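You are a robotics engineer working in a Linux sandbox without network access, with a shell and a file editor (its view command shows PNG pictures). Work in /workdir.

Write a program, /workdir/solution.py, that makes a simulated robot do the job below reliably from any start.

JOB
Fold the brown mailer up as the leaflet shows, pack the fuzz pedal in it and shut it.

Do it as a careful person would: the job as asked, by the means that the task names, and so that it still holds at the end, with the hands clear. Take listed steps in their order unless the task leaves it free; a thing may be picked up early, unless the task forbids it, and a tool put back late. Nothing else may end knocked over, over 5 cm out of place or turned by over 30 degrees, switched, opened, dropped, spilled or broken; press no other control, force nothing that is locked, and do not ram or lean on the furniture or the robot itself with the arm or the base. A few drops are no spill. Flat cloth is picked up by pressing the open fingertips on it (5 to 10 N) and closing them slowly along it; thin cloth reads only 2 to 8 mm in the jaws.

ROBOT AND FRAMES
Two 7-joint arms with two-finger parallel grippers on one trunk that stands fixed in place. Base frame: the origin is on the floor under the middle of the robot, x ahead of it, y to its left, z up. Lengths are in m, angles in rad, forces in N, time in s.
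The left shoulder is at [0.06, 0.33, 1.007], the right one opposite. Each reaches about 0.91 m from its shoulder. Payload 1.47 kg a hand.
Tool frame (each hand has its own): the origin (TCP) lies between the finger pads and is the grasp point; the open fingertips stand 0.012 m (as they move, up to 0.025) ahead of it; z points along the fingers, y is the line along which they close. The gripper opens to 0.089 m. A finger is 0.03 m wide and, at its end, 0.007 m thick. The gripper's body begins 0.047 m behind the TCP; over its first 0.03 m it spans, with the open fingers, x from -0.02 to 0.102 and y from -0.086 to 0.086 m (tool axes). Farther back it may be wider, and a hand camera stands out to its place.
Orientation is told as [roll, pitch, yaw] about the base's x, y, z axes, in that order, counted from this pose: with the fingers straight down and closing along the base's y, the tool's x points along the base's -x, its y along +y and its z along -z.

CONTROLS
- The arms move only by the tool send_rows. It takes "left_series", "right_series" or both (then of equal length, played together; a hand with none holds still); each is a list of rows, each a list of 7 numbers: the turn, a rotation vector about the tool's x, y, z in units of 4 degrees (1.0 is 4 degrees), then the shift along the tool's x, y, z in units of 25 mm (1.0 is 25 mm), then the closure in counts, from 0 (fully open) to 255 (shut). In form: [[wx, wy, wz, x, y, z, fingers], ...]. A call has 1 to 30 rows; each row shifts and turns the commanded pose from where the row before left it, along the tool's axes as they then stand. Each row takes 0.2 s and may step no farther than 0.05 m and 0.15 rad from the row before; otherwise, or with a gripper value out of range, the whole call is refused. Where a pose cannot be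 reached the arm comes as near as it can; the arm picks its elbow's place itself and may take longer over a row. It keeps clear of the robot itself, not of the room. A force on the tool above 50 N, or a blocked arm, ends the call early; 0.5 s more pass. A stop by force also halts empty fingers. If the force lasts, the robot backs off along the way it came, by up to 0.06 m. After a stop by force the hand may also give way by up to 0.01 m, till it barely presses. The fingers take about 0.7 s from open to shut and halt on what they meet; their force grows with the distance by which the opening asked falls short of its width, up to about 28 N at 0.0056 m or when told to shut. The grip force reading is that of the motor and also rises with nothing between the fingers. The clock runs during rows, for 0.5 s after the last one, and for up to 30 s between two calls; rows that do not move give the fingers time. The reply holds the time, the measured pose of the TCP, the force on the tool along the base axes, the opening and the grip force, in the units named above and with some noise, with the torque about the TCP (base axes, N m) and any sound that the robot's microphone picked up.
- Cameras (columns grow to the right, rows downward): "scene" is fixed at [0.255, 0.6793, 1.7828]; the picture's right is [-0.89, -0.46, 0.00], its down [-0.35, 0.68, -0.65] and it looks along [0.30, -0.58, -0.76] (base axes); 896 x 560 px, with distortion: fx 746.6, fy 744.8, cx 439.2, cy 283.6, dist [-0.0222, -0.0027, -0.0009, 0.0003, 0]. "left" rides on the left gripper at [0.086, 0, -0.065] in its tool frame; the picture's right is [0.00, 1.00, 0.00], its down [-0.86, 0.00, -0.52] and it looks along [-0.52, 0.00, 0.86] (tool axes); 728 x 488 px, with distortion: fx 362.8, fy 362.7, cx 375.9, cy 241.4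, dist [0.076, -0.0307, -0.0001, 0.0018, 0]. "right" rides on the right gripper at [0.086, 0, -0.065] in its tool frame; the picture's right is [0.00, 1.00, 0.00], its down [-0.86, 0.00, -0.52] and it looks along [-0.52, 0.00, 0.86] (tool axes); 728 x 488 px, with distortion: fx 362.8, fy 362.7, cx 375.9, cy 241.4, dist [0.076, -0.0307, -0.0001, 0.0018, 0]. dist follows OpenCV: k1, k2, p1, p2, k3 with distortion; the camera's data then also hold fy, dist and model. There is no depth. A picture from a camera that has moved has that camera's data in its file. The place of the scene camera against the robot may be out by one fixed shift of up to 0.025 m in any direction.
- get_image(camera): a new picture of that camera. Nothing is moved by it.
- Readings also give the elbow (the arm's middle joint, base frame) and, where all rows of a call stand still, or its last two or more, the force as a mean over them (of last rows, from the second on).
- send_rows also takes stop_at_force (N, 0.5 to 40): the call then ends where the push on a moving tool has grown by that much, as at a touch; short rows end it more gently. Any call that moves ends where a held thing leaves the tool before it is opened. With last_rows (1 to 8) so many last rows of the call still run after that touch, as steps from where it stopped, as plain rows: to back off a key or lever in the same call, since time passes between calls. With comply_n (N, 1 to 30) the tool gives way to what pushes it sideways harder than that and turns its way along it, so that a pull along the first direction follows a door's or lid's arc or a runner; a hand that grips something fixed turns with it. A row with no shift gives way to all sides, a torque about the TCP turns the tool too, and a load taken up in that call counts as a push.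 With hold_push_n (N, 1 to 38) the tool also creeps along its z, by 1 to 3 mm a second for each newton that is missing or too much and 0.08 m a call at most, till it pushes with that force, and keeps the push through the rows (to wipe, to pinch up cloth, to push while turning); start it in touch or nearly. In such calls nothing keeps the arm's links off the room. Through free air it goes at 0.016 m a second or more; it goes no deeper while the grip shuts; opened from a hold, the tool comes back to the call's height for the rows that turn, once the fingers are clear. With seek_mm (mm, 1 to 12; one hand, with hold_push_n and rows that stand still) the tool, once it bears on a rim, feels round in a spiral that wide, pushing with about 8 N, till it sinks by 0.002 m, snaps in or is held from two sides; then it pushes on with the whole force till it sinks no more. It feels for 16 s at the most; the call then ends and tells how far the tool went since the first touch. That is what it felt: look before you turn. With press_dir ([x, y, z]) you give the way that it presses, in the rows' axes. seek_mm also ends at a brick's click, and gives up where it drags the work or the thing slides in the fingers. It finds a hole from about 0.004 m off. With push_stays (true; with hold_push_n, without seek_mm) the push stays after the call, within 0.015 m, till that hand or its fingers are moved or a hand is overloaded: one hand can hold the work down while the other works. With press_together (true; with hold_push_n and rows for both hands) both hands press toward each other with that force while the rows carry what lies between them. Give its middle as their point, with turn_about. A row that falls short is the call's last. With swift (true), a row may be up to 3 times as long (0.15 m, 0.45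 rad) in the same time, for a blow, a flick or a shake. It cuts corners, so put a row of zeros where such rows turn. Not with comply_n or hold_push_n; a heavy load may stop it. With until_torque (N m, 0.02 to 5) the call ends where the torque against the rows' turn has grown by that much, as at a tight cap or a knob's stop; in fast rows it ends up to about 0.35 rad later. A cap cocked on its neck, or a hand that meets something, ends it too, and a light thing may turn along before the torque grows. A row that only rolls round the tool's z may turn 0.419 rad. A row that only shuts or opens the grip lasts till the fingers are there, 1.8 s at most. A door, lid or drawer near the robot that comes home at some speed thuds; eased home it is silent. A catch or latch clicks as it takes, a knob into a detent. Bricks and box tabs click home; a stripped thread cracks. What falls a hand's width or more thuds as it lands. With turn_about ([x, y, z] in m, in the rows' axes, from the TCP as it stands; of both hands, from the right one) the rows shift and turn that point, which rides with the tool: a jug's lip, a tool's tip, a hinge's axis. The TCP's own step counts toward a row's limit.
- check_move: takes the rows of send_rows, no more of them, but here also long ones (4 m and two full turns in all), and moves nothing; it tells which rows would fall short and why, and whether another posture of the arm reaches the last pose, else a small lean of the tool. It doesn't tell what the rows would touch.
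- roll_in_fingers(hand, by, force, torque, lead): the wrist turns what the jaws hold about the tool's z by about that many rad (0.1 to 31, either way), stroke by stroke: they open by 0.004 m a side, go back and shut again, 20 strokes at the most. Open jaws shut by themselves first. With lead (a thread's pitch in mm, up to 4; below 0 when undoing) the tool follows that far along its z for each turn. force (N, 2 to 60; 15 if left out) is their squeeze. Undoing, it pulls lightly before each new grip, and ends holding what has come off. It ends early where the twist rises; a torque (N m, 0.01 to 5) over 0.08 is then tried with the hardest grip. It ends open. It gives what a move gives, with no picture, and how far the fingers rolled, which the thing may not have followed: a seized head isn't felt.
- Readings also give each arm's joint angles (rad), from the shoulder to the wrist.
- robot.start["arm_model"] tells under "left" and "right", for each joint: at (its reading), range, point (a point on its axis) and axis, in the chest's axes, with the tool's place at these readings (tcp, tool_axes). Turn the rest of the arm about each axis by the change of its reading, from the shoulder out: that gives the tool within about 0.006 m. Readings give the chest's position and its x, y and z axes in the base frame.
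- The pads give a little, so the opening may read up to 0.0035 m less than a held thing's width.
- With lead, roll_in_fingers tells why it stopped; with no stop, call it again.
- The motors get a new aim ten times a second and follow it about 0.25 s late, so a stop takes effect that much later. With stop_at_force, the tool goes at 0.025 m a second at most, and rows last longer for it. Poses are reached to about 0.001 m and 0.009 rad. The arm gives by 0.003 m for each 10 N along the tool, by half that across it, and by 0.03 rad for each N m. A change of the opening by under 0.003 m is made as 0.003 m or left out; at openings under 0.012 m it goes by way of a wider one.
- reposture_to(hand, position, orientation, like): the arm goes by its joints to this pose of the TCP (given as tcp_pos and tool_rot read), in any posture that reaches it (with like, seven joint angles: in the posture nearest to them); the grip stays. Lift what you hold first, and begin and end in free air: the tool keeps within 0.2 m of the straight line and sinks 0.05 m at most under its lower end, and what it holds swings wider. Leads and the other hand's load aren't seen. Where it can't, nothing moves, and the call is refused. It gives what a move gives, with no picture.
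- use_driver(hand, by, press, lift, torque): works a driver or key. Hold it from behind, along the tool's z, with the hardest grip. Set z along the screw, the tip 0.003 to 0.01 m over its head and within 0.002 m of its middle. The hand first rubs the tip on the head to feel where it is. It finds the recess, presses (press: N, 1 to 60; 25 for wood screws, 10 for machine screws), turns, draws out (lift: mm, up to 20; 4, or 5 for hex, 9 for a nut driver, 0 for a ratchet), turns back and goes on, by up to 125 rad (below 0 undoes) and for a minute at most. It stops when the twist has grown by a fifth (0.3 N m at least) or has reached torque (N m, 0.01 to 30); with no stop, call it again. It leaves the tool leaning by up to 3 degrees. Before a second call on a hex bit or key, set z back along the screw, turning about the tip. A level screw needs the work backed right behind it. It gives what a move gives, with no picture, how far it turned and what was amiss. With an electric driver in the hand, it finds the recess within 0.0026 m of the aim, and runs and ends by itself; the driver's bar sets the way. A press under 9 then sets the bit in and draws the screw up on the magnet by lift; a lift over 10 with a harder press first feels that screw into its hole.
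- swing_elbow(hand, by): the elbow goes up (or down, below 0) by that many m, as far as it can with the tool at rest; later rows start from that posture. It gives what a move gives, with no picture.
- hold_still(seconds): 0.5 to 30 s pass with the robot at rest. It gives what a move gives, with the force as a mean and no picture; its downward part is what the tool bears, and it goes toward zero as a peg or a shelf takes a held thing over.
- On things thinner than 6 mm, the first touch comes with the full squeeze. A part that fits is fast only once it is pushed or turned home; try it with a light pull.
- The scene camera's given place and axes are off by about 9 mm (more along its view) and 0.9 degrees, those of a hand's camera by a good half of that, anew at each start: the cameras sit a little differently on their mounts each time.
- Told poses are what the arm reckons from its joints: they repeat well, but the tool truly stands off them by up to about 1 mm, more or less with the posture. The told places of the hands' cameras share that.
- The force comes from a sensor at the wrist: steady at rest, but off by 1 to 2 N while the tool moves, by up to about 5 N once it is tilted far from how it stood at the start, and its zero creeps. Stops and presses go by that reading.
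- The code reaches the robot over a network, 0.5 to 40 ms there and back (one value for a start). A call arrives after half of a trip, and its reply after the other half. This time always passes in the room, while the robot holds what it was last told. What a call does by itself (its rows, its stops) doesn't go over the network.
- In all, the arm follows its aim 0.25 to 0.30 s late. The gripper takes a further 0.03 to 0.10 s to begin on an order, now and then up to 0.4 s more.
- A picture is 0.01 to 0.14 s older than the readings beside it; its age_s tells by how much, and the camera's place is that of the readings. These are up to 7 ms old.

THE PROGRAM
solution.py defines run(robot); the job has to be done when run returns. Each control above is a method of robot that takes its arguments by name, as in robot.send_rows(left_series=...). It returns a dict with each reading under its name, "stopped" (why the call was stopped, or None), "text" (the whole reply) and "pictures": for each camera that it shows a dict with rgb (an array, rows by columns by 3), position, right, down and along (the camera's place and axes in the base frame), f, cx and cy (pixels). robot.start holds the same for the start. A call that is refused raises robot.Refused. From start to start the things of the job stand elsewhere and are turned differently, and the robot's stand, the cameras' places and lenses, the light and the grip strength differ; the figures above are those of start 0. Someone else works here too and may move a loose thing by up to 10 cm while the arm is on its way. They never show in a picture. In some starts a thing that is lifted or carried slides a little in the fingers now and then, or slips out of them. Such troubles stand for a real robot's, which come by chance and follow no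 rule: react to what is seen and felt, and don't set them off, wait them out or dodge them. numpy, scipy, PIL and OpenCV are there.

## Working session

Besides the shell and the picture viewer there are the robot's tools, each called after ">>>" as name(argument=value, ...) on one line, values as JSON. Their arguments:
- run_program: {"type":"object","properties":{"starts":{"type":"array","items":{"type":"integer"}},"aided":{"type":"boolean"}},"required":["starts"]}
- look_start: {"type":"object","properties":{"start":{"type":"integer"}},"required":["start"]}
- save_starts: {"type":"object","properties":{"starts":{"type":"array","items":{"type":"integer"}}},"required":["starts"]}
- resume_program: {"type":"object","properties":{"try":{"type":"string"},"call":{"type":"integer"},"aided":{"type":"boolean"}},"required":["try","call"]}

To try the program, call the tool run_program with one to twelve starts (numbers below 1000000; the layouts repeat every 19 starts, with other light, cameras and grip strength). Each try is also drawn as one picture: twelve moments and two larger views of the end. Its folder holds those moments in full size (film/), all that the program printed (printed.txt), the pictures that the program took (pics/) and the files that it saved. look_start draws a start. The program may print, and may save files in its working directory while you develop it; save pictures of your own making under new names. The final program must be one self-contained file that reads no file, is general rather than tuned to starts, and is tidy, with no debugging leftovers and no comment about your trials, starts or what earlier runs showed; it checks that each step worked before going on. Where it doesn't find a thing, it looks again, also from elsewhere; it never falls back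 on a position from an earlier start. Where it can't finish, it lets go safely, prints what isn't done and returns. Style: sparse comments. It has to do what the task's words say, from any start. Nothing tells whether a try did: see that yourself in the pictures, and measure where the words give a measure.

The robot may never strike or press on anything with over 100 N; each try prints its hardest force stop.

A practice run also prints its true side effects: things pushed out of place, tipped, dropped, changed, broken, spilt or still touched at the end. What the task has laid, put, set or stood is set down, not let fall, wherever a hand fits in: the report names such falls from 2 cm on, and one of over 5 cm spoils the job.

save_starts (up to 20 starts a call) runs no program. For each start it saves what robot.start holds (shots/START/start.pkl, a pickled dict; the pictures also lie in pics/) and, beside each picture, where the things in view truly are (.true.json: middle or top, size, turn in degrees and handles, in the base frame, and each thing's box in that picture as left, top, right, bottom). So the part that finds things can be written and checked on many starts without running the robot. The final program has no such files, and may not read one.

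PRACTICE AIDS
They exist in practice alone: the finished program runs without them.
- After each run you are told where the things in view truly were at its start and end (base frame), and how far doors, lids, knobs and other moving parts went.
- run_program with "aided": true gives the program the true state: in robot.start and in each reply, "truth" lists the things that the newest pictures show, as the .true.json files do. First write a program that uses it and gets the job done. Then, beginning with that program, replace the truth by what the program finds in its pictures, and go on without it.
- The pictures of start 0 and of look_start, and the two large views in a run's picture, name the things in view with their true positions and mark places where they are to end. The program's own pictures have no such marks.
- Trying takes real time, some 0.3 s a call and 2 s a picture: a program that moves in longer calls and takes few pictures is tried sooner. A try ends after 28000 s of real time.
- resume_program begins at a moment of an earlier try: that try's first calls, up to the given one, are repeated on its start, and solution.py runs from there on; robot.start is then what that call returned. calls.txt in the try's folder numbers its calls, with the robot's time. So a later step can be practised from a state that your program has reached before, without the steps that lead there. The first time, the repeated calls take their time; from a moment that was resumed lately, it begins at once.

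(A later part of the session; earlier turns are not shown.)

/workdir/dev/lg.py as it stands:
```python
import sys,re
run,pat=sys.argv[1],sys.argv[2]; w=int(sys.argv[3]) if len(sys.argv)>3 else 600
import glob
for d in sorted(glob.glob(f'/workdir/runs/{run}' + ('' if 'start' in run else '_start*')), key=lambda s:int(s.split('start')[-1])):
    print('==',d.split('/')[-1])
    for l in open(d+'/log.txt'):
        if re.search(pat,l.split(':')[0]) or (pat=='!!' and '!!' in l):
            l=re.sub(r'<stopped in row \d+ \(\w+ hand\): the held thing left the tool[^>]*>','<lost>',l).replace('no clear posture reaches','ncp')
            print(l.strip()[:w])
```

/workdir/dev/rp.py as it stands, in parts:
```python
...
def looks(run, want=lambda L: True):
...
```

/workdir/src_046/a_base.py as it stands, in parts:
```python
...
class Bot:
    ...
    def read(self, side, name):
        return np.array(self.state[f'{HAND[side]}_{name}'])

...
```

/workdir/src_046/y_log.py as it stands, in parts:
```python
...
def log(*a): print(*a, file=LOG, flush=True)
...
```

```bash
cd /workdir; python dev/lg.py 046 '!!' 500; cat src/z5.py; cat src/y_log.py; ls runs/046_start35
```

```text
== 046_start19
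450-454 t891 see: (q0.78 -1,1/-0.4 L=91(92) T=90(88)) !!END ok 890.7 | F r1
== 046_start22
425-431 t822 see: (q0.76 0,1/-0.2 L=91(91) T=90(88)) !!END ok 821.9 | F r1
== 046_start23
403-403 t782 pack: [403]P731,-163,745/13/0,<lost> !!Could not yet pack the pedal: the right hand was stopped: stopped in row 4 (right hand): the held thing left the tool; the commanded pose is now the measured one | F r1
476-482 t921 see: (q0.76 0,0/-0.4 L=90(91) T=90(88)) !!END ok 920.7 | F r2
== 046_start24
452-456 t879 see: (q0.72 1,2/-0.3 L=89(92) T=90(88)) !!END ok 878.8 | F r1
== 046_start25
373-377 t756 pick: (p-0,-1/-0) [376]P779,-72,745/113/0 [377]<touch> !!Could not yet pack the pedal: a finger has landed on something beside the pedal | F r1
463-469 t916 see: (q0.81 0,-1/0.2 L=90(92) T=90(88)) !!END ok 916.2 | F r1
== 046_start27
477-483 t960 see: (q0.84 -2,1/0.1 L=90(92) T=90(88)) !!END ok 960.0 | F r1
== 046_start30
7-16 t33 clear_way: (p-1,-3/0) [12]P639,-123,745/-21/0 [14]P642,-119,745/-26/0 [15]P651,-110,745/-38/0 !!Could not yet slide the blank to the table's edge: the pedal is not in the fingers | F l0 r0
469-475 t946 see: (q0.68 -1,1/0.6 L=91(92) T=90(88)) !!END ok 945.7 | F r1
== 046_start34
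412-419 t846 pick: (p0,-0/-1) [419]P790,-42,760/100/0 !!Could not yet pack the pedal: the pedal is not in the fingers | F r2
504-508 t1001 see: (q0.80 0,1/0.2 L=90(92) T=90(88)) !!END ok 1001.4 | F r2
== 046_start35
54-60 t114 slide: [58]<touch> [60]<stopped in row 2 (left hand): the force on the tool passed its limit at 50 N (the readings are from after the > !!Could not yet slide the blank to the table's edge: the left hand was stopped: stopped in row 2 (left hand): the force on the tool passed its limit at 50 N (the readings are from after the stop); the c | F r1 l11
488-494 t960 see: (q0.78 -0,0/-0.2 L=91(92) T=90(88)) !!END ok 960.4 | F r2
== 046_start36
446-452 t865 see: (q0.71 1,-0/0.4 L=91(92) T=90(88)) !!END ok 865.2 | F r1
== 046_start37
457-463 t912 see: (q0.77 -1,-2/0.3 L=89(91) T=90(88)) !!END ok 911.5 | F r1
def run(robot): trial(robot, lambda j: j.work())


import sys, pickle, json
KEYS = {'front wall': 'front', 'back wall': 'back', 'lid': 'lid', 'tuck flap': 'tuck'}
for s_, n_ in HAND.items():
    KEYS.update({n_ + ' ' + a.replace('wing', 'lid wing'): (a, s_) for a in ('wing', 'front ear', 'back ear', 'outer wall', 'wall top', 'inner wall')})
def short(k): return k[0].upper() if isinstance(k, str) else HAND[k[1]][0] + {'wall top': 'T'}.get(k[0], k[0][0].upper())
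KNOWN = {}; LOG = open('log.txt', 'w')
def log(*a): print(*a, file=LOG, flush=True)
def note_truth(r):
    t = r.get('truth') or []
    for x in (t['things'] if isinstance(t, dict) else t): KNOWN[x['name']] = x
def true_state():
    m = KNOWN['brown mailer']
    return dict(x=m['centre'][0], y=m['centre'][1], yaw=m['yaw'], **{}) | {v: KNOWN['brown mailer ' + k]['now'] for k, v in KEYS.items() if 'brown mailer ' + k in KNOWN}
class Spy:
    """dev only: logs calls, truth changes and joints"""
    def __init__(s, robot):
        s.r = robot; s.start = dict(robot.start); s.start = s.start if 'left_tcp_pos' in s.start else dict(robot.hold_still(seconds=0.5)); s.n = 0; s.last = {}; s.Refused = robot.Refused; s.fn = None; s.q = []; s.line = []; s.fmax = {}; s.t = 0; s.pics = []
        if not s.start.get('arm_model'): s.start['arm_model'] = pickle.load(open('/workdir/shots/0/start.pkl', 'rb'))['arm_model']
        note_truth(s.start)
    def step(s):
        f = sys._getframe(2); names = []
        while f:
            if isinstance(f.f_locals.get('self'), Job): names.append(f.f_code.co_name)
            f = f.f_back
        names = [n for n in names if n not in ('fold_up', 'work', 'attempt', 'crease', 'checked', 'close', '<lambda>', 'square_up', 'begin')][::-1]
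        if len(names) > 1 and names[0] in ('lay_out', 'pack', 'roll') and names[1] not in ('home', 'shot', 'carry', 'release'): return names[1]
        return names[0] if names else '-'
    def flush(s):
        if s.fn: log(f'{s.n0}-{s.n} t{s.t:.0f} {s.fn}:', ' '.join(s.line), '| F', *[f'{h[0]}{v:.0f}' for h, v in s.fmax.items()])
        s.line = []; s.fmax = {}; s.n0 = s.n + 1
    def __getattr__(s, name):
        def call(**k):
            fn = s.step()
            if fn != s.fn: s.flush(); s.fn = fn
            r = getattr(s.r, name)(**k)
            if name == 'check_move':
                if 'short' in r['text']: s.line.append('{' + re.sub(r' \(1 is at the shoulder\)|hand would fall short|row [\d, ]+', '', r['text'])[:90] + '}')
                return r
            s.n += 1; note_truth(r); s.t = r.get('time_s', s.t)
            ch = []
            if name == 'get_image': s.pics.append(s.n)
            if 'brown mailer' in KNOWN:
                for key, v in true_state().items():
                    if key in CREASES and abs(v - s.last.get(key, 0)) > 6: ch.append(f'{short(key)}{v:.0f}'); s.last[key] = v
                m = KNOWN['brown mailer']; b = np.r_[np.array(m['centre']) * 1000, m['yaw']]
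                if np.abs(b - s.last.get('b', 0)).max() > 2.1: ch.append('@%.0f,%.0f,%.0f/%.0f' % tuple(b)); s.last['b'] = b
            if 'fuzz pedal' in KNOWN:
                m = KNOWN['fuzz pedal']; b = np.r_[np.array(m['centre']) * 1000, m['yaw'], m['tilt']]
                if np.abs(b - s.last.get('p', 0)).max() > 3: ch.append('P%.0f,%.0f,%.0f/%.0f/%.0f' % tuple(b)); s.last['p'] = b
            for h in HAND.values():
                if (h + '_series' in k and name == 'send_rows') or k.get('hand') == h:
                    s.fmax[h] = max(s.fmax.get(h, 0), norm(r[h + '_contact_force']))
                    s.q.append((s.n, fn, h, *[np.round(r.get(h + a, 0), 4).tolist() for a in ('_tcp_pos', '_tool_rot', '_joint angles', '_contact_force', '_grip_width', '_grip_force')]))
            keep = [l for l in r.get('text', '').split('\n') if l and not l.startswith(('left_', 'right_', 'chest', 'time_s', 'left joints allow', 'right joints allow', 'stops so far'))]
            if keep and name != 'get_image': ch.append('<' + ('touch' if 'as much as was asked' in ' '.join(keep) else ' | '.join(keep)[:110]) + '>')
            if ch: s.line.append(f'[{s.n}]' + ','.join(ch))
            return r
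        return call
    def done(s):
        s.flush(); json.dump(s.q, open('q.json', 'w'))
def restore(job, run, n):
    L = [l for l in pickle.load(open(f'/workdir/runs/{run}/looks.pkl', 'rb')) if l['n'] <= n][-1]; e = job.eyes; assert L['n'] == n, L['n']
    e.state.update(L['after']); e.mat, e.edge, e.white, e.calibrated = L['mat'], L['edge'], L['white'], L['cal']; e.locked = L.get('locked', set())
    e.pedal = Frame(L['pedal'][0], turn(Z, L['pedal'][1])); job.pinned, job.holder, held, job.wall = L['job'][:4]
    job.held = held and Frame(*held); job.bot.aim = L['aim']; job.bot.clicks = L.get('clicks', 2); job.bot.robot.n = n
def trial(robot, body):
    spy = Spy(robot); job = Job(spy); eyes = job.eyes; looks = []
    fm, fp, cal, settle = eyes.find_mailer, eyes.find_pedal, eyes.calibrate, eyes.settle; Q = []
    def err(doubt=()):
        if 'brown mailer' not in KNOWN: return ''
        t = true_state(); e = eyes.state
        return '%.0f,%.0f/%.1f' % (1000 * (e['x'] - t['x']), 1000 * (e['y'] - t['y']), wrap(e['yaw'] - t['yaw'])) + ''.join(
            f' {short(k)}={e[k]:.0f}({t[k]:.0f})' for k in CREASES if k in t and (k in doubt or (isinstance(k, str) and abs(e[k] - t[k]) > 3.5)))
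    def settle2(*a): r = settle(*a); Q.append(r[0]); return r
    def keep(kind, shots, before, doubt=()):
        looks.append(dict(n=spy.n, kind=kind, calls=spy.pics[-len(shots):], sides=[s.side for s in shots], before=before, after=dict(eyes.state), doubt=list(doubt), truth=true_state() if KNOWN else None,
                          mat=eyes.mat, edge=eyes.edge, white=eyes.white, cal=eyes.calibrated, pedal=eyes.pedal and (eyes.pedal.origin, eyes.pedal.yaw), job=(job.pinned, job.holder, job.held and (job.held.origin, job.held.R), job.wall), aim=dict(job.bot.aim), clicks=job.bot.clicks, locked=set(eyes.locked)))
        pickle.dump(looks, open('looks.pkl', 'wb'))
    def fm2(shots, doubt=(), **k):
        Q.clear(); b = dict(eyes.state); ok = fm(shots, doubt, **k); spy.line.append(f'(q{max(Q):.2f}{"*" * (len(Q) > 1)} {err(doubt)})'); keep('m', shots, b, doubt); return ok
    def fp2(shots):
        ok = fp(shots); p = KNOWN.get('fuzz pedal')
        spy.line.append('(p-)' if not ok else '(p%.0f,%.0f/%.0f)' % (*(1000 * (eyes.pedal.origin - p['centre'])[:2]), wrap(2 * (eyes.pedal.yaw - p['yaw'])) / 2) if p else '(p)'); return ok
    def cal2(shots):
        b = dict(eyes.state); cal(shots); spy.line.append(f'(cal{len(shots)} {eyes.calibrated} {err()} z{eyes.state["z"]:.4f} edge{eyes.edge:.3f})'); keep('c', shots, b)
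    eyes.find_mailer, eyes.find_pedal, eyes.calibrate, eyes.settle = fm2, fp2, cal2, settle2
    def print2(*a): spy.line.append('!!' + ' '.join(map(str, a))[:200]); sys.stdout.write(f'[{spy.n}] ' + ' '.join(map(str, a))[:200] + '\n')
    globals()['print'] = lambda *a, **k: __import__('builtins').print(*a, **k) if k else print2(*a)
    try: body(job); print('END ok', spy.t)
    except Trouble as e: print('TROUBLE', e)
    finally: spy.done()
calls.txt
film
film.png
log.txt
looks.pkl
pics
printed.txt
q.json
solution.py
```

```bash
cd /workdir; sed -n 50,66p runs/046_start35/calls.txt | cut -c1-400; python - <<'E'
import json,numpy as np
q=json.load(open('runs/046_start35/q.json'))
for r in q:
    if 50<=r[0]<=64: print(r)
print()
q=json.load(open('runs/043_start12/q.json'))
import re
print(open('runs/043_start12/log.txt').read()[:3000])
E
cat runs/046_start35/printed.txt; head -c 3000 runs/046_start35/log.txt
```

```text
50 80.1 s get_image
51 81.1 s send_rows
52 84.0 s reposture_to
53 86.5 s reposture_to
54 89.9 s reposture_to
55 89.9 s check_move
56 91.2 s send_rows
57 91.2 s get_image
58 91.3 s check_move
59 95.2 s send_rows
60 95.2 s get_image
61 95.3 s check_move
62 99.2 s send_rows
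63 99.3 s get_image
64 100.6 s send_rows
65 103.7 s reposture_to
66 107.6 s reposture_to
[50, 'lay_out', 'right', [0.5043, 0.1189, 0.997], [0.002, -0.002, -3.017], [0.241, 0.791, 0.998, 1.112, -0.641, 1.541, 0.97], [-0.4, 0.2, 0.0], 0.0888, 0.2]
[52, 'lay_out', 'right', [0.461, 0.0633, 0.9963], [-0.002, 0.0, 1.691], [0.082, 0.412, 0.86, 1.571, -0.321, 1.304, 2.435], [-0.6, 0.2, 0.0], 0.0888, 0.0]
[54, 'slide', 'right', [0.4596, 0.0622, 1.0265], [-0.002, -0.002, 1.693], [0.093, 0.394, 0.86, 1.503, -0.302, 1.381, 2.421], [-0.4, 0.2, 0.0], 0.0888, 0.0]
[55, 'slide', 'right', [0.4296, -0.3601, 1.05], [-0.004, 0.002, -3.14], [1.122, -0.695, -0.885, 2.138, -0.517, 1.497, 0.407], [-0.7, -0.2, 0.0], 0.0888, 0.0]
[56, 'slide', 'left', [0.4516, 0.1137, 1.0268], [0.003, 0.002, -3.028], [-1.131, 0.518, 1.895, 1.962, -0.499, 1.382, 1.023], [0.1, 0.2, -0.1], 0.0888, 0.1]
[57, 'slide', 'left', [0.4511, 0.1143, 0.7601], [-0.003, -0.005, -3.028], [-0.583, 0.654, 1.077, 2.264, -0.894, 0.759, 1.241], [0.3, 0.1, -0.3], 0.0888, 0.0]
[58, 'slide', 'left', [0.4514, 0.1142, 0.7453], [-0.002, -0.003, -3.028], [-0.545, 0.679, 1.023, 2.26, -0.934, 0.728, 1.265], [-0.1, 0.4, 0.7], 0.0888, 0.0]
[59, 'slide', 'left', [0.4519, 0.1136, 0.745], [-0.004, -0.002, -3.029], [-0.538, 0.679, 1.018, 2.257, -0.937, 0.73, 1.269], [-2.9, 2.5, 10.0], 0.0892, 0.6]
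[60, 'slide', 'left', [0.4512, 0.1134, 0.7457], [-0.005, -0.003, -3.029], [-0.536, 0.677, 1.019, 2.257, -0.93, 0.733, 1.267], [-0.1, 0.1, -0.1], 0.0888, 0.0]
[61, 'let_go', 'left', [0.4525, 0.1131, 0.8149], [-0.005, -0.002, -3.028], [-0.717, 0.557, 1.26, 2.26, -0.74, 0.848, 1.148], [0.2, 0.1, -0.2], 0.0888, 0.1]
[62, 'let_go', 'left', [0.4118, 0.3089, 0.9242], [0.002, 0.0, -3.03], [-1.845, 0.805, 2.065, 2.463, -0.733, 1.237, 0.784], [0.0, 0.1, -0.3], 0.0888, 0.1]
[63, 'let_go', 'left', [0.4126, 0.3085, 1.0262], [0.002, 0.0, -3.03], [-1.843, 0.82, 2.25, 2.239, -0.606, 1.506, 0.752], [0.0, 0.1, -0.4], 0.0888, 0.1]
[64, 'let_go', 'left', [0.4297, 0.3603, 1.0503], [-0.002, 0.003, -3.138], [1.121, -0.693, -0.881, 2.136, -0.518, 1.497, 0.412], [0.3, 0.1, 0.1], 0.0888, 0.1]

1-6 t6 survey: [1]@567,166,732/149,P773,-9,745/-16/0 (q0.94* 1,-3/-0.3) (p0,-4/-2) | F l1 r0
7-29 t59 slide: [10]<touch> [12]@492,238,731/149 (q0.83* -4,1/-0.6) (p-) [18]<touch> [20]@481,249,731/179 [21]<stopped in row 3 (left hand): the held thing left the tool; the commanded pose is now the measured one> (q0.88* -2,-1/-0.4) (p-) [27]<touch> [29]@459,241,731/-158,<stops so far: 1, the hardest at 50 N | stopped in row 18 (left hand): the force on the tool passed its limit a> !!Could not yet slide the blank to the table's edge: the left hand was stopped: stopped in row 18 (left hand): the force on the tool passed its limit at 50 N (the readings are from after the stop); the  | F r0 l13
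30-34 t67 let_go: | F l1 r1
35-40 t78 survey: (q0.78* -2,-1/-0.0) (p-3,-4/-0) | F l1 r0
41-68 t136 slide: [44]<touch> [46]@451,235,731/-134 [47]<stops so far: 1, the hardest at 50 N | stopped in row 3 (left hand): the held thing left the tool; the command> (q0.77* -3,0/-0.7) (p-) [53]<touch> [55]@446,223,731/-109 [56]<stops so far: 1, the hardest at 50 N | stopped in row 3 (left hand): the held thing left the tool; the command> (q0.83* -3,-1/0.1) (p-) [62]<touch> [64]@422,120,731/-83 (q0.70* -5,0/-0.2) (p-) | F r1 l12
69-86 t171 lay_out: (cal6 True -1,0/-0.2 z0.7299 edge0.346) (p-0,-1/1) | F r1 l1
87-97 t192 slide: [91]<touch> [93]@424,106,731/-89 (q0.73 -1,0/-0.1) (p-) | F r0 l12
98-99 t198 lay_out: | F l1 r1
100-129 t254 crease_back: (q0.75 -1,1/-0.4) [113]B81,@470,106,781/-89 [114]B36,@437,106,758/-89 [116]@434,107,758/-90 [120]@425,107,732/-90 | F l19 r10
130-136 t265 see: (q0.64 -2,0/-0.0 B=34(34)) | F r1
137-145 t288 fold_front: [141]F132,@429,107,731/-89 [142]F140,lF-11,rF-11 [143]F73,lF-1,rF-1 | F r8
146-150 t293 see: (q0.69 -2,1/0.1 F=73(73)) | F r0
151-170 t338 fold_back: (q0.72 -1,0/0.3) [167]B137,L15 [168]B68,L2 | F l3 r16
171-175 t344 see: (q0.54* -0,0/-0.4 B=70(68)) | F l1
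176-212 t414 fold_ears: (q0.56 -0,0/-0.4) [189]@446,141,732/-90 (q0.56 -2,1/0.0) [201]rF130 [202]rF148 [203]rF78 [208]rB126 [209]rB145 [210]B61,rB76 | F l2 r2
213-217 t420 see: (q0.58* -2,1/-0.2 rF=76(78) rB=75(76)) | F r1
218-250 t496 fold_ears: (q0.66 -2,1/-0.1) (q0.63 -1,0/0.3) [239]lF127 [240]lF149 [241]lF78 [246]B72,lB124 [247]B64,lB144 [248]lB76 | F l3 r1
251-255 t502 see: (q0.60* -1,0/0.3 lF=76(78) lB=75(76)) | F l1
256-319 t621 roll: [258]F65,@445,139,752/-91 [260]F73,lO12,lT8,lI7,@446,140,732/-91 [261]lO54 [262]F90,lF86 [263]lB90,lO90 [264]lT41,lI13 [266]lT99,lI32 [267]lT71,lI109 [268]lT77,lI102 [271]<heard: click> (q0.44 -0,0/-0.0) (q0.57 0,0/0.1) (q0.65 -1,2/-0.1) [299]@447,141,748/-91 [301]rO12,rT8,rI7,@446,140,732/-91 [302]rF85,rO54 [304]rB90,rO90 [305]rT43 [307]rT99,rI32 [308]rT71,rI109 [309]rI102 [310]rT78 [312]<heard: click> (q0.43 -2,2/-0.0) | F l11 r8
320-327 t643 square_back: [324]B90 | F r3
328-334 t655 see: (q0.57* -1,-0/-0.2 B=91(90)) | F r1
335-341 t678 open_lid: [338]L-86 [339]L-45 | F r2
342-346 t684 see: (q0.45* -2,1/-0.1 L=-45(-45)) | F r1
347-353 t697 pack
[60] Could not yet slide the blank to the table's edge: the left hand was stopped: stopped in row 2 (left hand): the force on the tool passed its limit at 50 N (the readings are from after the stop); the c
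[494] END ok 960.4
1-6 t10 survey: [1]@513,227,732/-97,P596,67,745/15/0 (q0.90* 0,2/0.3) (p2,3/-1) | F l0 r1
7-25 t46 clear_way: (p1,-1/-0) [16]P596,65,761/14/0 [17]P694,-2,761/30/0 [19]P694,-2,746/30/0,<touch> (p2,-1/-1) (q0.74 1,-1/0.3) (p-) | F l0 r1
26-35 t65 slide: [29]<touch> [31]@427,110,731/-83 (q0.71* 0,1/-0.1) (p-) | F r1 l10
36-53 t99 lay_out: (cal6 True 1,0/-0.2 z0.7299 edge0.346) (p2,2/-2) | F r1 l0
54-60 t114 slide: [58]<touch> [60]<stopped in row 2 (left hand): the force on the tool passed its limit at 50 N (the readings are from after the > !!Could not yet slide the blank to the table's edge: the left hand was stopped: stopped in row 2 (left hand): the force on the tool passed its limit at 50 N (the readings are from after the stop); the c | F r1 l11
61-65 t124 let_go:  | F l0 r1
66-70 t132 see: (q0.64 1,-1/-0.1 F=-0(0) B=-0(0) L=0(-0)) | F l0
71-77 t146 survey: (q0.65 -0,-1/-0.2) (p3,2/1) | F l1 r0
78-88 t169 slide: [81]<touch> [83]@422,107,731/-90 [84]<stopped in row 3 (left hand): the held thing left the tool; the commanded pose is now the measured one> (q0.66 1,-0/0.4) (p-) | F r0 l11
89-90 t175 lay_out:  | F l0 r1
91-120 t235 crease_back: (q0.63 0,-0/0.1) [104]B80,L7,@466,106,782/-90 [105]B36,@432,106,758/-90 [107]L1 [111]@422,106,732/-90 | F l18 r6
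121-127 t246 see: (q0.55* -0,0/0.5 B=34(34)) | F r1
128-136 t269 fold_front: [132]F132,@426,105,731/-88 [133]F140,lF-10,rF-10 [134]F72,lF-1,rF-1 | F r8
137-141 t274 see: (q0.66 -0,0/0.1 F=73(72)) | F r1
142-161 t319 fold_back: (q0.71 1,-0/0.5) [158]B138,L14 [159]B71,L3 | F l2 r19
162-166 t325 see: (q0.59* 1,1/0.5 B=71(71)) | F l1
167-203 t395 fold_ears: (q0.61 0,0/0.5) [180]@444,143,732/-90 (q0.61 -1,0/0.3) [192]rF126 [193]rF146 [194]rF76 [199]rB126 [200]B64,rB147 [201]rB77 | F l1 r4
204-208 t400 see: (q0.64 -0,0/0.2 rF=75(76) rB=76(77)) | F r1
209-241 t475 fold_ears: (q0.71 -0,-0/0.1) (q0.67 1,-0/0.3) [230]lF128 [231]lF147 [232]lF77 [237]B76,lB122,@445,139,732/-91 [238]B65,lB147 [239]lB77,@444,142,732/-90 | F l2 r2
242-246 t481 see: (q0.60* 1,-1/0.3 lF=75(77) lB=74(77)) | F l0
247-265 t517 roll_over: [249]F65,@444,141,753/-90 [251]F72,lO12,lT7,lI6,@444,141,732/-90 [252]lO54 [253]F90,lF86 [254]lB90,lO90 [255]lT42,lI13 [257]lT100,lI31 [258]lI59 [259]lT75,lI105 [261]lI99,<heard: click> [263]lT82 | F l14 r3
266-270 t522 see: (q0.44 1,-1/0.6) | F l0
271-308 t594 roll_over: (q0.63 1,-1/0.5) (q0.69 0,0/-0.3) [292]@445,143,748/-90 [294]rO13,rT8,rI7,@446,141,732/-89 [295]rF85,rO54 [297]rB90,rO90 [298]rT43 [300]rT100,rI30 [301]rI58 [302]rT71,rI110 [303]rT79,rI100 [306]<heard: click> | F r15 l1
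309-313 t598 see: (q0.44 -1,1/-0.0) | F r2
314-321 t620 square_back: [318]B90 | F r7
322-328 t632 see: (q0.62 -0,-0/-0.1 B=89(90)) | F r2
329-335 t653 open_lid: [332]L-87 [333]L-45 | F r3
336-340 t659 see: (q0.51* -1,0/-0.1 L=-46(-45)) | F r1
341-345 t665 seat:  | F r15
346-356 t696 fold_wing: [350]L-27,rW68 [351]rW80 [352]L-46,rW168 [354]rW95 | F r6
357-361 t706 see: (q0.61* -0,0/-0.0 rW=95(95)) | F r1
362-384 t743 se
```

```bash
cd /workdir; for s in 23 25 34; do echo == $s; grep -A9 -m1 -E '^[0-9]+-[0-9]+ t[0-9]+ pack' runs/046_start$s/log.txt | cut -c1-420; done; echo == 30; head -8 runs/046_start30/log.txt | cut -c1-500; python - <<'E'
import json,numpy as np
q=json.load(open('runs/046_start34/q.json'))
for r in q:
    if 412<=r[0]<=424: print(r[:5],r[6:])
print()
q=json.load(open('runs/046_start30/q.json'))
for r in q:
    if 7<=r[0]<=20: print(r[:5],r[6:])
E
```

```text
== 23
388-394 t767 pack:  | F r2 l1
395-402 t780 pick: (p1,-1/0) [402]P737,-155,760/0/0 | F r3
403-403 t782 pack: [403]P731,-163,745/13/0,<stopped in row 4 (right hand): the held thing left the tool; the commanded pose is now the measured one> !!Could not yet pack the pedal: the right hand was stopped: stopped in row 4 (right hand): the held thing left the tool; the commanded pose is now the measured one | F r1
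404-408 t790 let_go:  | F l1 r1
409-414 t798 see: (q0.76 0,-1/-0.4 F=90(90) B=90(90) L=-40(-41)) | F l2
415-417 t804 pack:  | F l2 r1
418-428 t819 pick: (p-1,-0/-1) (p-0,-0/-1) [428]P730,-164,760/12/0 | F r2
429-429 t825 pack: [429]P483,-138,765/-90/0 | F r2
430-435 t832 see: (q0.71 0,-1/-0.4) | F l2
436-437 t839 pack: [436]P494,22,822/-90/0 [437]P494,22,760/-90/0 | F r2
== 25
366-372 t745 pack:  | F r1 l1
373-377 t756 pick: (p-0,-1/-0) [376]P779,-72,745/113/0 [377]<touch> !!Could not yet pack the pedal: a finger has landed on something beside the pedal | F r1
378-382 t766 let_go:  | F l1 r1
383-387 t773 see: (q0.77 -0,-1/0.2 F=90(90) B=90(90) L=-41(-42)) | F l1
388-390 t778 pack:  | F l1 r1
391-401 t795 pick: (p1,-1/-0) (p0,-1/-1) [401]P777,-72,760/112/1 | F r2
402-402 t801 pack: [402]P455,-145,760/-161/9 | F r1
403-409 t809 move_pedal: [403]P455,-135,757/-161/9 [405]P456,-135,749/-161/8,<touch> [406]P456,-136,745/-161/0 (p0,-0/-1) | F r1
410-416 t819 pick: (p-0,-0/-1) [416]P456,-136,761/-161/0 | F r1
417-417 t823 pack: [417]P433,-141,765/90/1 | F r1
== 34
405-411 t832 pack:  | F r1 l1
412-419 t846 pick: (p0,-0/-1) [419]P790,-42,760/100/0 !!Could not yet pack the pedal: the pedal is not in the fingers | F r2
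420-426 t859 let_go: [421]P790,-42,746/100/0,<touch> | F l1 r2
427-432 t867 see: (q0.77 1,1/-0.4 F=90(90) B=90(90) L=-40(-42)) | F l1
433-435 t873 pack:  | F l1 r1
436-443 t887 pick: (p1,0/-1) [443]P791,-44,761/100/0 | F r2
444-444 t892 pack: [444]P510,-126,757/21/18 | F r2
445-451 t900 move_pedal: [445]P510,-115,754/21/18 [447]<touch> [448]P511,-115,745/22/0 (p0,1/0) | F r2
452-458 t910 pick: (p0,1/0) [458]P510,-114,760/22/0 | F r2
459-459 t914 pack: [459]P486,-120,764/-89/0 | F r1
== 30
1-6 t10 survey: [1]@478,186,732/147,P588,-91,745/-22/0 (q0.67* -1,5/0.5) (p0,5/0) | F l0 r0
7-16 t33 clear_way: (p-1,-3/0) [12]P639,-123,745/-21/0 [14]P642,-119,745/-26/0 [15]P651,-110,745/-38/0 !!Could not yet slide the blank to the table's edge: the pedal is not in the fingers | F l0 r0
17-21 t44 let_go:  | F l0 r1
22-27 t56 survey: (q0.67 2,4/0.4) (p5,2/1) | F l0 r0
28-73 t157 slide: [31]<touch> [33]@470,153,731/177 [34]<stopped in row 3 (left hand): the held thing left the tool; the commanded pose is now the measured one> (q0.80* -1,-4/0.0) (p-) [40]<touch> [42]@459,148,731/-145 (q0.75* -2,-7/0.6) (p1,-6/1) [48]<touch> [50]@447,136,731/-109 [51]<stopped in row 3 (left hand): the held thing left the tool; the commanded pose is now the measured one> (q0.80* 1,-1/-0.2) (p2,-1/1) [57]<touch> [59]@427,16,731/-74 (q0.68* -0,-5/0.7) (p-) [67]<touch> [69]@426,27,7
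74-95 t200 lay_out: (cal6 True 1,0/0.4 z0.7296 edge0.346) (p1,1/2) | F r0 l1
96-126 t258 crease_back: (q0.72 1,0/0.4) [110]B82,@470,26,781/-88 [111]B37,@436,25,759/-88 [117]@425,25,732/-88 | F l20 r9
127-131 t263 see: (q0.62 0,0/-0.1 B=35(35)) | F r0
[412, 'pick', 'right', [0.5936, -0.1597, 1.0274], [0.005, 0.002, -1.367]] [[0.3, -0.9, -0.1], 0.0241, 0.1]
[413, 'pick', 'right', [0.7611, -0.0905, 0.8617], [0.325, 0.33, -1.323]] [[0.7, -1.0, -0.4], 0.0764, 0.0]
[415, 'pick', 'right', [0.7779, -0.0613, 0.7949], [0.328, 0.327, -1.293]] [[0.0, -0.5, -0.2], 0.0764, 0.0]
[416, 'pick', 'right', [0.786, -0.0488, 0.7636], [0.328, 0.326, -1.295]] [[0.5, -0.8, 0.1], 0.0764, 0.0]
[417, 'pick', 'right', [0.7842, -0.0515, 0.7644], [0.327, 0.326, -1.295]] [[0.9, -0.4, 0.0], 0.0472, 17.5]
[418, 'pick', 'right', [0.7842, -0.0515, 0.7644], [0.327, 0.326, -1.295]] [[0.3, -0.7, 0.0], 0.0472, 26.9]
[419, 'pick', 'right', [0.7848, -0.0512, 0.7791], [0.325, 0.326, -1.295]] [[0.1, -0.7, -1.4], 0.0472, 27.3]
[420, 'let_go', 'left', [0.4303, 0.3599, 1.0501], [0.002, -0.002, 3.142]] [[0.8, -0.1, 0.5], 0.0705, 0.0]
[421, 'let_go', 'right', [0.7848, -0.0509, 0.7645], [0.327, 0.326, -1.295]] [[0.6, -1.3, -0.2], 0.0472, 27.1]
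[422, 'let_go', 'right', [0.7848, -0.0509, 0.7645], [0.327, 0.326, -1.295]] [[0.4, -0.9, 0.1], 0.0595, 0.1]
[423, 'let_go', 'right', [0.7689, -0.0779, 0.827], [0.327, 0.326, -1.295]] [[0.7, -1.1, -0.2], 0.0595, 0.0]
[424, 'let_go', 'right', [0.5107, -0.1597, 0.9242], [0.0, 0.002, -1.355]] [[0.5, -1.0, 0.4], 0.0595, 0.1]

[7, 'clear_way', 'left', [0.4301, 0.3595, 1.05], [0.004, -0.002, 3.141]] [[0.0, 0.2, -0.1], 0.0888, 0.0]
[8, 'clear_way', 'right', [0.4298, -0.3601, 1.0498], [0.0, 0.0, 3.138]] [[0.1, 0.4, 0.1], 0.0888, 0.1]
[9, 'clear_way', 'right', [0.5687, -0.096, 1.027], [0.002, -0.003, 2.758]] [[-0.1, 0.2, 0.1], 0.0888, 0.1]
[10, 'clear_way', 'right', [0.5891, -0.0853, 0.8642], [-0.002, 0.0, 2.758]] [[0.1, 0.3, 0.1], 0.0764, 0.1]
[12, 'clear_way', 'right', [0.5873, -0.0938, 0.7886], [-0.005, 0.004, 2.765]] [[0.0, 0.3, -0.2], 0.0764, 0.1]
[13, 'clear_way', 'right', [0.5875, -0.0933, 0.7544], [-0.005, 0.004, 2.765]] [[-0.1, 0.3, 0.0], 0.0764, 0.1]
[14, 'clear_way', 'right', [0.5872, -0.0936, 0.7606], [-0.005, 0.004, 2.765]] [[0.0, 0.2, -0.2], 0.0456, 0.0]
[15, 'clear_way', 'right', [0.5881, -0.0936, 0.7605], [-0.005, 0.004, 2.765]] [[-0.1, 0.3, 0.0], 0.0, 18.2]
[16, 'clear_way', 'right', [0.5872, -0.0937, 0.7756], [-0.005, 0.004, 2.765]] [[0.0, 0.0, -0.2], 0.0, 17.7]
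[17, 'let_go', 'left', [0.4299, 0.3598, 1.0498], [0.002, -0.002, 3.14]] [[0.0, 0.2, 0.0], 0.0888, 0.1]
[18, 'let_go', 'right', [0.5874, -0.094, 0.8456], [-0.005, 0.005, 2.763]] [[-0.4, 0.2, -0.6], 0.0, 17.9]
[19, 'let_go', 'right', [0.3043, 0.2891, 0.9233], [0.002, -0.002, 2.763]] [[-0.1, 0.2, 0.1], 0.0, 18.1]
[20, 'let_go', 'right', [0.2663, 0.1919, 1.0272], [0.0, -0.002, 2.763]] [[-0.4, 0.4, -0.1], 0.0, 18.1]
```

```bash
cd /workdir; python - <<'E'
import pickle,glob
for d in sorted(glob.glob('runs/046_start*')):
    L=pickle.load(open(d+'/looks.pkl','rb'))[-1]['truth']
    print(d[-7:], ' '.join(f"{k if isinstance(k,str) else k[0][:1]+k[0].split()[-1][:1]+'LR'[k[1]>0]}={v:.0f}" for k,v in L.items() if k not in 'xy' ) if False else ' '.join(f"{(k if isinstance(k,str) else ''.join(w[0] for w in k[0].split())+'LR'[k[1]>0])}={v:.0f}" for k,v in L.items() if k not in ('x','y')))
E
python dev/lg.py 046 ' seat:' 300; python - <<'E'
import json,numpy as np
for s in (35,19,22):
  q=json.load(open(f'/workdir/runs/046_start{s}/q.json'))
  for r in q:
    if r[1]=='seat' and r[3][2]<0.83: print(s,r[:4],r[6:7])
E
```

```text
start19 yaw=-90 front=89 back=91 lid=92 tuck=88 wL=95 feL=89 beL=89 owL=90 wtL=86 iwL=93 wR=95 feR=89 beR=89 owR=90 wtR=81 iwR=98
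start22 yaw=-87 front=90 back=91 lid=91 tuck=88 wL=94 feL=89 beL=89 owL=90 wtL=92 iwL=87 wR=95 feR=89 beR=89 owR=90 wtR=82 iwR=98
start23 yaw=-89 front=90 back=91 lid=91 tuck=88 wL=97 feL=89 beL=89 owL=90 wtL=87 iwL=92 wR=95 feR=89 beR=89 owR=90 wtR=84 iwR=96
start24 yaw=-89 front=89 back=91 lid=92 tuck=88 wL=96 feL=89 beL=89 owL=90 wtL=83 iwL=96 wR=95 feR=89 beR=89 owR=90 wtR=88 iwR=91
start25 yaw=-90 front=89 back=91 lid=92 tuck=88 wL=96 feL=89 beL=89 owL=90 wtL=88 iwL=91 wR=96 feR=89 beR=89 owR=90 wtR=85 iwR=94
start27 yaw=-90 front=89 back=91 lid=92 tuck=88 wL=96 feL=89 beL=89 owL=90 wtL=93 iwL=86 wR=96 feR=89 beR=89 owR=90 wtR=85 iwR=94
start30 yaw=-90 front=89 back=91 lid=92 tuck=88 wL=94 feL=89 beL=89 owL=90 wtL=85 iwL=94 wR=96 feR=89 beR=89 owR=90 wtR=84 iwR=95
start34 yaw=-90 front=89 back=91 lid=92 tuck=88 wL=96 feL=89 beL=89 owL=90 wtL=88 iwL=92 wR=96 feR=89 beR=89 owR=90 wtR=85 iwR=94
start35 yaw=-89 front=89 back=91 lid=92 tuck=88 wL=96 feL=89 beL=89 owL=90 wtL=87 iwL=92 wR=94 feR=89 beR=89 owR=90 wtR=84 iwR=95
start36 yaw=-90 front=89 back=91 lid=92 tuck=88 wL=95 feL=89 beL=89 owL=90 wtL=93 iwL=86 wR=95 feR=89 beR=89 owR=90 wtR=82 iwR=98
start37 yaw=-94 front=89 back=91 lid=91 tuck=88 wL=96 feL=89 beL=89 owL=90 wtL=91 iwL=89 wR=94 feR=89 beR=89 owR=90 wtR=82 iwR=98
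== 046_start19
== 046_start22
== 046_start23
== 046_start24
== 046_start25
== 046_start27
== 046_start30
== 046_start34
== 046_start35
== 046_start36
== 046_start37
35 [342, 'seat', 'right', [0.444, 0.0634, 0.8164]] [[0.5, 0.8, 0.6]]
35 [343, 'seat', 'right', [0.4441, 0.064, 0.8127]] [[-0.3, -1.5, 14.8]]
35 [362, 'seat', 'left', [0.4012, 0.1818, 0.782]] [[-0.2, -0.2, 0.0]]
35 [371, 'seat', 'right', [0.4015, 0.1016, 0.7807]] [[0.9, 1.3, 1.1]]
35 [372, 'seat', 'right', [0.4015, 0.1016, 0.7806]] [[1.0, 1.3, 1.1]]
35 [381, 'seat', 'left', [0.4418, 0.2208, 0.8174]] [[-0.4, 0.0, 0.1]]
35 [382, 'seat', 'left', [0.442, 0.2199, 0.8123]] [[-4.8, 2.3, 17.9]]
19 [313, 'seat', 'right', [0.4399, -0.0715, 0.8174]] [[0.3, -0.1, 0.2]]
19 [314, 'seat', 'right', [0.4401, -0.0708, 0.8129]] [[0.0, -1.4, 13.1]]
19 [333, 'seat', 'left', [0.3995, 0.0478, 0.7822]] [[1.1, 0.1, 0.6]]
19 [342, 'seat', 'right', [0.3983, -0.0328, 0.7804]] [[0.6, -0.2, 0.1]]
19 [343, 'seat', 'right', [0.3982, -0.0328, 0.7803]] [[0.4, -0.2, 0.1]]
19 [354, 'seat', 'left', [0.4393, 0.0867, 0.8175]] [[0.8, -0.2, 0.6]]
19 [355, 'seat', 'left', [0.4398, 0.0848, 0.8123]] [[-2.9, 4.5, 18.6]]
22 [294, 'seat', 'right', [0.4457, -0.0308, 0.817]] [[-0.1, 0.2, 0.1]]
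22 [295, 'seat', 'right', [0.446, -0.03, 0.8127]] [[-0.6, -0.6, 12.5]]
22 [314, 'seat', 'left', [0.4013, 0.0864, 0.7819]] [[-0.4, 0.4, 0.6]]
22 [323, 'seat', 'right', [0.4022, 0.0063, 0.7805]] [[-0.7, 0.5, -0.1]]
22 [324, 'seat', 'right', [0.4021, 0.0062, 0.7805]] [[-0.9, 0.7, -0.1]]
22 [332, 'seat', 'left', [0.4403, 0.1263, 0.8176]] [[0.1, 0.6, 0.5]]
22 [333, 'seat', 'left', [0.4402, 0.125, 0.8122]] [[-1.5, 1.3, 14.7]]
```

```bash
cd /workdir; python - <<'E'
import json,glob
f=sorted(glob.glob('shots/0/pics/*.true.json')+glob.glob('shots/0/*.true.json'))
print(f)
t=json.load(open(f[0]))
t=t['things'] if isinstance(t,dict) else t
for x in t: print({k:v for k,v in x.items() if k!='box'})
E
```

```text
['shots/0/pics/000_left.true.json', 'shots/0/pics/000_right.true.json', 'shots/0/pics/000_scene.true.json']
{'name': 'brown mailer', 'centre': [0.492, -0.023, 0.732], 'size': [0.151, 0.088, 0.003], 'yaw': -104.0, 'tilt': 0, 'foot_top_z': [0.73, 0.733]}
{'name': 'fuzz pedal', 'centre': [0.633, -0.2, 0.745], 'size': [0.092, 0.044, 0.031], 'yaw': -163.0, 'tilt': 0, 'foot_top_z': [0.73, 0.761]}
{'name': 'brown mailer inside', 'top': [0.496, -0.024, 0.733], 'size': [0.107, 0.061], 'yaw': -104.0}
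{'name': 'brown mailer left front ear', 'centre': [0.447, 0.083, 0.732], 'handles': [[0.454, 0.094, 0.732]], 'moves': 'turns', 'axis': [0.97, -0.25, 0.0], 'pivot': [0.44, 0.065, 0.732], 'now': -0.0, 'shut_open': [90.0, 0.0]}
{'name': 'brown mailer left outer wall', 'centre': [0.518, 0.077, 0.732], 'moves': 'turns', 'axis': [0.97, -0.25, 0.0], 'pivot': [0.511, 0.05, 0.732], 'now': -0.0, 'shut_open': [90.0, 0.0]}
{'name': 'brown mailer left wall top', 'centre': [0.525, 0.107, 0.732], 'moves': 'turns', 'axis': [0.97, -0.25, 0.0], 'pivot': [0.525, 0.104, 0.732], 'now': -0.0, 'shut_open': [90.0, 0.0]}
{'name': 'brown mailer left inner wall', 'centre': [0.533, 0.136, 0.732], 'handles': [[0.538, 0.155, 0.732]], 'moves': 'turns', 'axis': [0.97, -0.25, 0.0], 'pivot': [0.526, 0.11, 0.732], 'now': 0.0, 'shut_open': [90.0, 0.0]}
{'name': 'brown mailer front wall', 'centre': [0.423, -0.005, 0.732], 'moves': 'turns', 'axis': [0.25, 0.97, 0.0], 'pivot': [0.45, -0.012, 0.732], 'now': -0.0, 'shut_open': [90.0, 0.0]}
{'name': 'brown mailer left back ear', 'centre': [0.583, 0.048, 0.732], 'handles': [[0.582, 0.062, 0.732]], 'moves': 'turns', 'axis': [0.97, -0.25, 0.0], 'pivot': [0.58, 0.029, 0.732], 'now': 0.0, 'shut_open': [90.0, 0.0]}
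{'name': 'black piano key', 'centre': [0.447, 0.286, 0.744], 'size': [0.012, 0.086, 0.028], 'yaw': -88.0, 'tilt': 0, 'foot_top_z': [0.73, 0.758]}
{'name': 'brown mailer back wall', 'centre': [0.562, -0.041, 0.732], 'moves': 'turns', 'axis': [-0.25, -0.97, 0.0], 'pivot': [0.535, -0.034, 0.732], 'now': -0.1, 'shut_open': [90.0, 0.0]}
{'name': 'brown mailer right inner wall', 'centre': [0.452, -0.182, 0.732], 'handles': [[0.447, -0.201, 0.732]], 'moves': 'turns', 'axis': [-0.97, 0.25, 0.0], 'pivot': [0.458, -0.156, 0.732], 'now': 0.0, 'shut_open': [90.0, 0.0]}
{'name': 'brown mailer right wall top', 'centre': [0.459, -0.153, 0.732], 'moves': 'turns', 'axis': [-0.97, 0.25, 0.0], 'pivot': [0.46, -0.15, 0.732], 'now': -0.0, 'shut_open': [90.0, 0.0]}
{'name': 'brown mailer right front ear', 'centre': [0.402, -0.094, 0.732], 'handles': [[0.402, -0.108, 0.732]], 'moves': 'turns', 'axis': [-0.97, 0.25, 0.0], 'pivot': [0.404, -0.075, 0.732], 'now': -0.0, 'shut_open': [90.0, 0.0]}
{'name': 'brown mailer left lid wing', 'centre': [0.65, 0.024, 0.732], 'handles': [[0.662, 0.039, 0.732]], 'moves': 'turns', 'axis': [0.97, -0.25, 0.0], 'pivot': [0.644, 0.005, 0.732], 'now': -0.0, 'shut_open': [90.0, 0.0]}
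{'name': 'brown mailer right outer wall', 'centre': [0.467, -0.123, 0.732], 'moves': 'turns', 'axis': [-0.97, 0.25, 0.0], 'pivot': [0.474, -0.097, 0.732], 'now': -0.0, 'shut_open': [90.0, 0.0]}
```

```bash
cd /workdir; python - <<'E'
import json,glob
for s in range(19):
    seen={}
    for f in glob.glob(f'shots/{s}/pics/*.true.json'):
        t=json.load(open(f)); t=t['things'] if isinstance(t,dict) else t
        for x in t:
            if not x['name'].startswith('brown mailer '): seen[x['name']]=x
    print(s,' | '.join(f"{n} {x.get('centre',x.get('top'))[:2]} {x.get('yaw')}"+(f" {x.get('size')}" if n not in('brown mailer','fuzz pedal') else '') for n,x in seen.items()))
E
```

```text
0 brown mailer [0.492, -0.023] -104.0 | fuzz pedal [0.633, -0.2] -163.0 | black piano key [0.447, 0.286] -88.0 [0.012, 0.086, 0.028]
1 brown mailer [0.459, 0.183] -73.0 | fuzz pedal [0.682, 0.021] 100.0 | black piano key [0.447, 0.436] -88.0 [0.012, 0.086, 0.028] | g piano key [0.459, 0.488] -93.0 [0.022, 0.135, 0.017] | key rail [0.615, 0.42] -2.0 [0.224, 0.024, 0.018] | e piano key [0.459, 0.54] -87.0 [0.022, 0.135, 0.017]
2 brown mailer [0.529, 0.031] 141.0 | fuzz pedal [0.624, -0.17] 11.0 | black piano key [0.397, 0.336] -88.0 [0.012, 0.086, 0.028] | key rail [0.565, 0.32] -2.0 [0.224, 0.024, 0.018] | g piano key [0.409, 0.388] -93.0 [0.022, 0.135, 0.017]
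3 brown mailer [0.465, 0.074] -96.0 | fuzz pedal [0.713, -0.08] -161.0 | black piano key [0.447, 0.386] -88.0 [0.012, 0.086, 0.028] | g piano key [0.459, 0.438] -93.0 [0.022, 0.135, 0.017] | key rail [0.615, 0.37] -2.0 [0.224, 0.024, 0.018] | e piano key [0.459, 0.49] -87.0 [0.022, 0.135, 0.017]
4 brown mailer [0.563, 0.05] -114.0 | fuzz pedal [0.676, -0.148] 35.0 | black piano key [0.497, 0.336] -88.0 [0.012, 0.086, 0.028] | g piano key [0.509, 0.388] -93.0 [0.022, 0.135, 0.017] | e piano key [0.509, 0.44] -87.0 [0.022, 0.135, 0.017]
5 brown mailer [0.481, -0.064] -78.0 | fuzz pedal [0.608, -0.153] 12.0 | key rail [0.615, 0.32] -2.0 [0.224, 0.024, 0.018]
6 brown mailer [0.534, 0.036] -63.0 | fuzz pedal [0.727, -0.124] 114.0 | black piano key [0.447, 0.336] -88.0 [0.012, 0.086, 0.028] | g piano key [0.459, 0.388] -93.0 [0.022, 0.135, 0.017] | key rail [0.615, 0.32] -2.0 [0.224, 0.024, 0.018] | e piano key [0.459, 0.44] -87.0 [0.022, 0.135, 0.017]
7 brown mailer [0.583, 0.098] -55.0 | fuzz pedal [0.644, -0.131] 76.0 | black piano key [0.497, 0.336] -88.0 [0.012, 0.086, 0.028] | g piano key [0.509, 0.388] -93.0 [0.022, 0.135, 0.017] | e piano key [0.509, 0.44] -87.0 [0.022, 0.135, 0.017] | key rail [0.665, 0.32] -2.0 [0.224, 0.024, 0.018] | b piano key [0.509, 0.492] -93.0 [0.022, 0.135, 0.017]
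8 brown mailer [0.532, 0.079] -10.0 | fuzz pedal [0.771, 0.002] -41.0 | black piano key [0.497, 0.486] -88.0 [0.012, 0.086, 0.028] | key rail [0.665, 0.47] -2.0 [0.224, 0.024, 0.018] | g piano key [0.509, 0.538] -93.0 [0.022, 0.135, 0.017]
9 brown mailer [0.574, 0.036] -61.0 | fuzz pedal [0.769, -0.068] -4.0 | black piano key [0.497, 0.436] -88.0 [0.012, 0.086, 0.028]
10 brown mailer [0.493, -0.113] -102.0 | fuzz pedal [0.707, -0.193] -35.0 | black piano key [0.497, 0.286] -88.0 [0.012, 0.086, 0.028]
11 brown mailer [0.478, 0.186] 147.0 | fuzz pedal [0.588, -0.091] -22.0 | black piano key [0.447, 0.386] -88.0 [0.012, 0.086, 0.028]
12 brown mailer [0.567, 0.166] 149.0 | fuzz pedal [0.773, -0.009] -16.0 | black piano key [0.447, 0.486] -88.0 [0.012, 0.086, 0.028]
13 brown mailer [0.488, -0.015] -78.0 | fuzz pedal [0.597, -0.142] 108.0 | key rail [0.565, 0.32] -2.0 [0.224, 0.024, 0.018] | black piano key [0.397, 0.336] -88.0 [0.012, 0.086, 0.028]
14 brown mailer [0.483, 0.05] -23.0 | fuzz pedal [0.582, -0.154] -1.0 | key rail [0.565, 0.32] -2.0 [0.224, 0.024, 0.018] | black piano key [0.397, 0.336] -88.0 [0.012, 0.086, 0.028]
15 brown mailer [0.522, -0.043] 32.0 | fuzz pedal [0.79, -0.04] 100.0 | black piano key [0.497, 0.386] -88.0 [0.012, 0.086, 0.028] | key rail [0.665, 0.37] -2.0 [0.224, 0.024, 0.018]
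16 brown mailer [0.513, 0.227] -97.0 | fuzz pedal [0.596, 0.067] 15.0 | black piano key [0.447, 0.486] -88.0 [0.012, 0.086, 0.028]
17 brown mailer [0.537, -0.11] -98.0 | fuzz pedal [0.686, -0.204] -141.0 | black piano key [0.447, 0.286] -88.0 [0.012, 0.086, 0.028] | g piano key [0.459, 0.338] -93.0 [0.022, 0.135, 0.017] | key rail [0.615, 0.27] -2.0 [0.224, 0.024, 0.018]
18 brown mailer [0.528, 0.082] -70.0 | fuzz pedal [0.656, -0.048] 100.0 | black piano key [0.447, 0.436] -88.0 [0.012, 0.086, 0.028]
```

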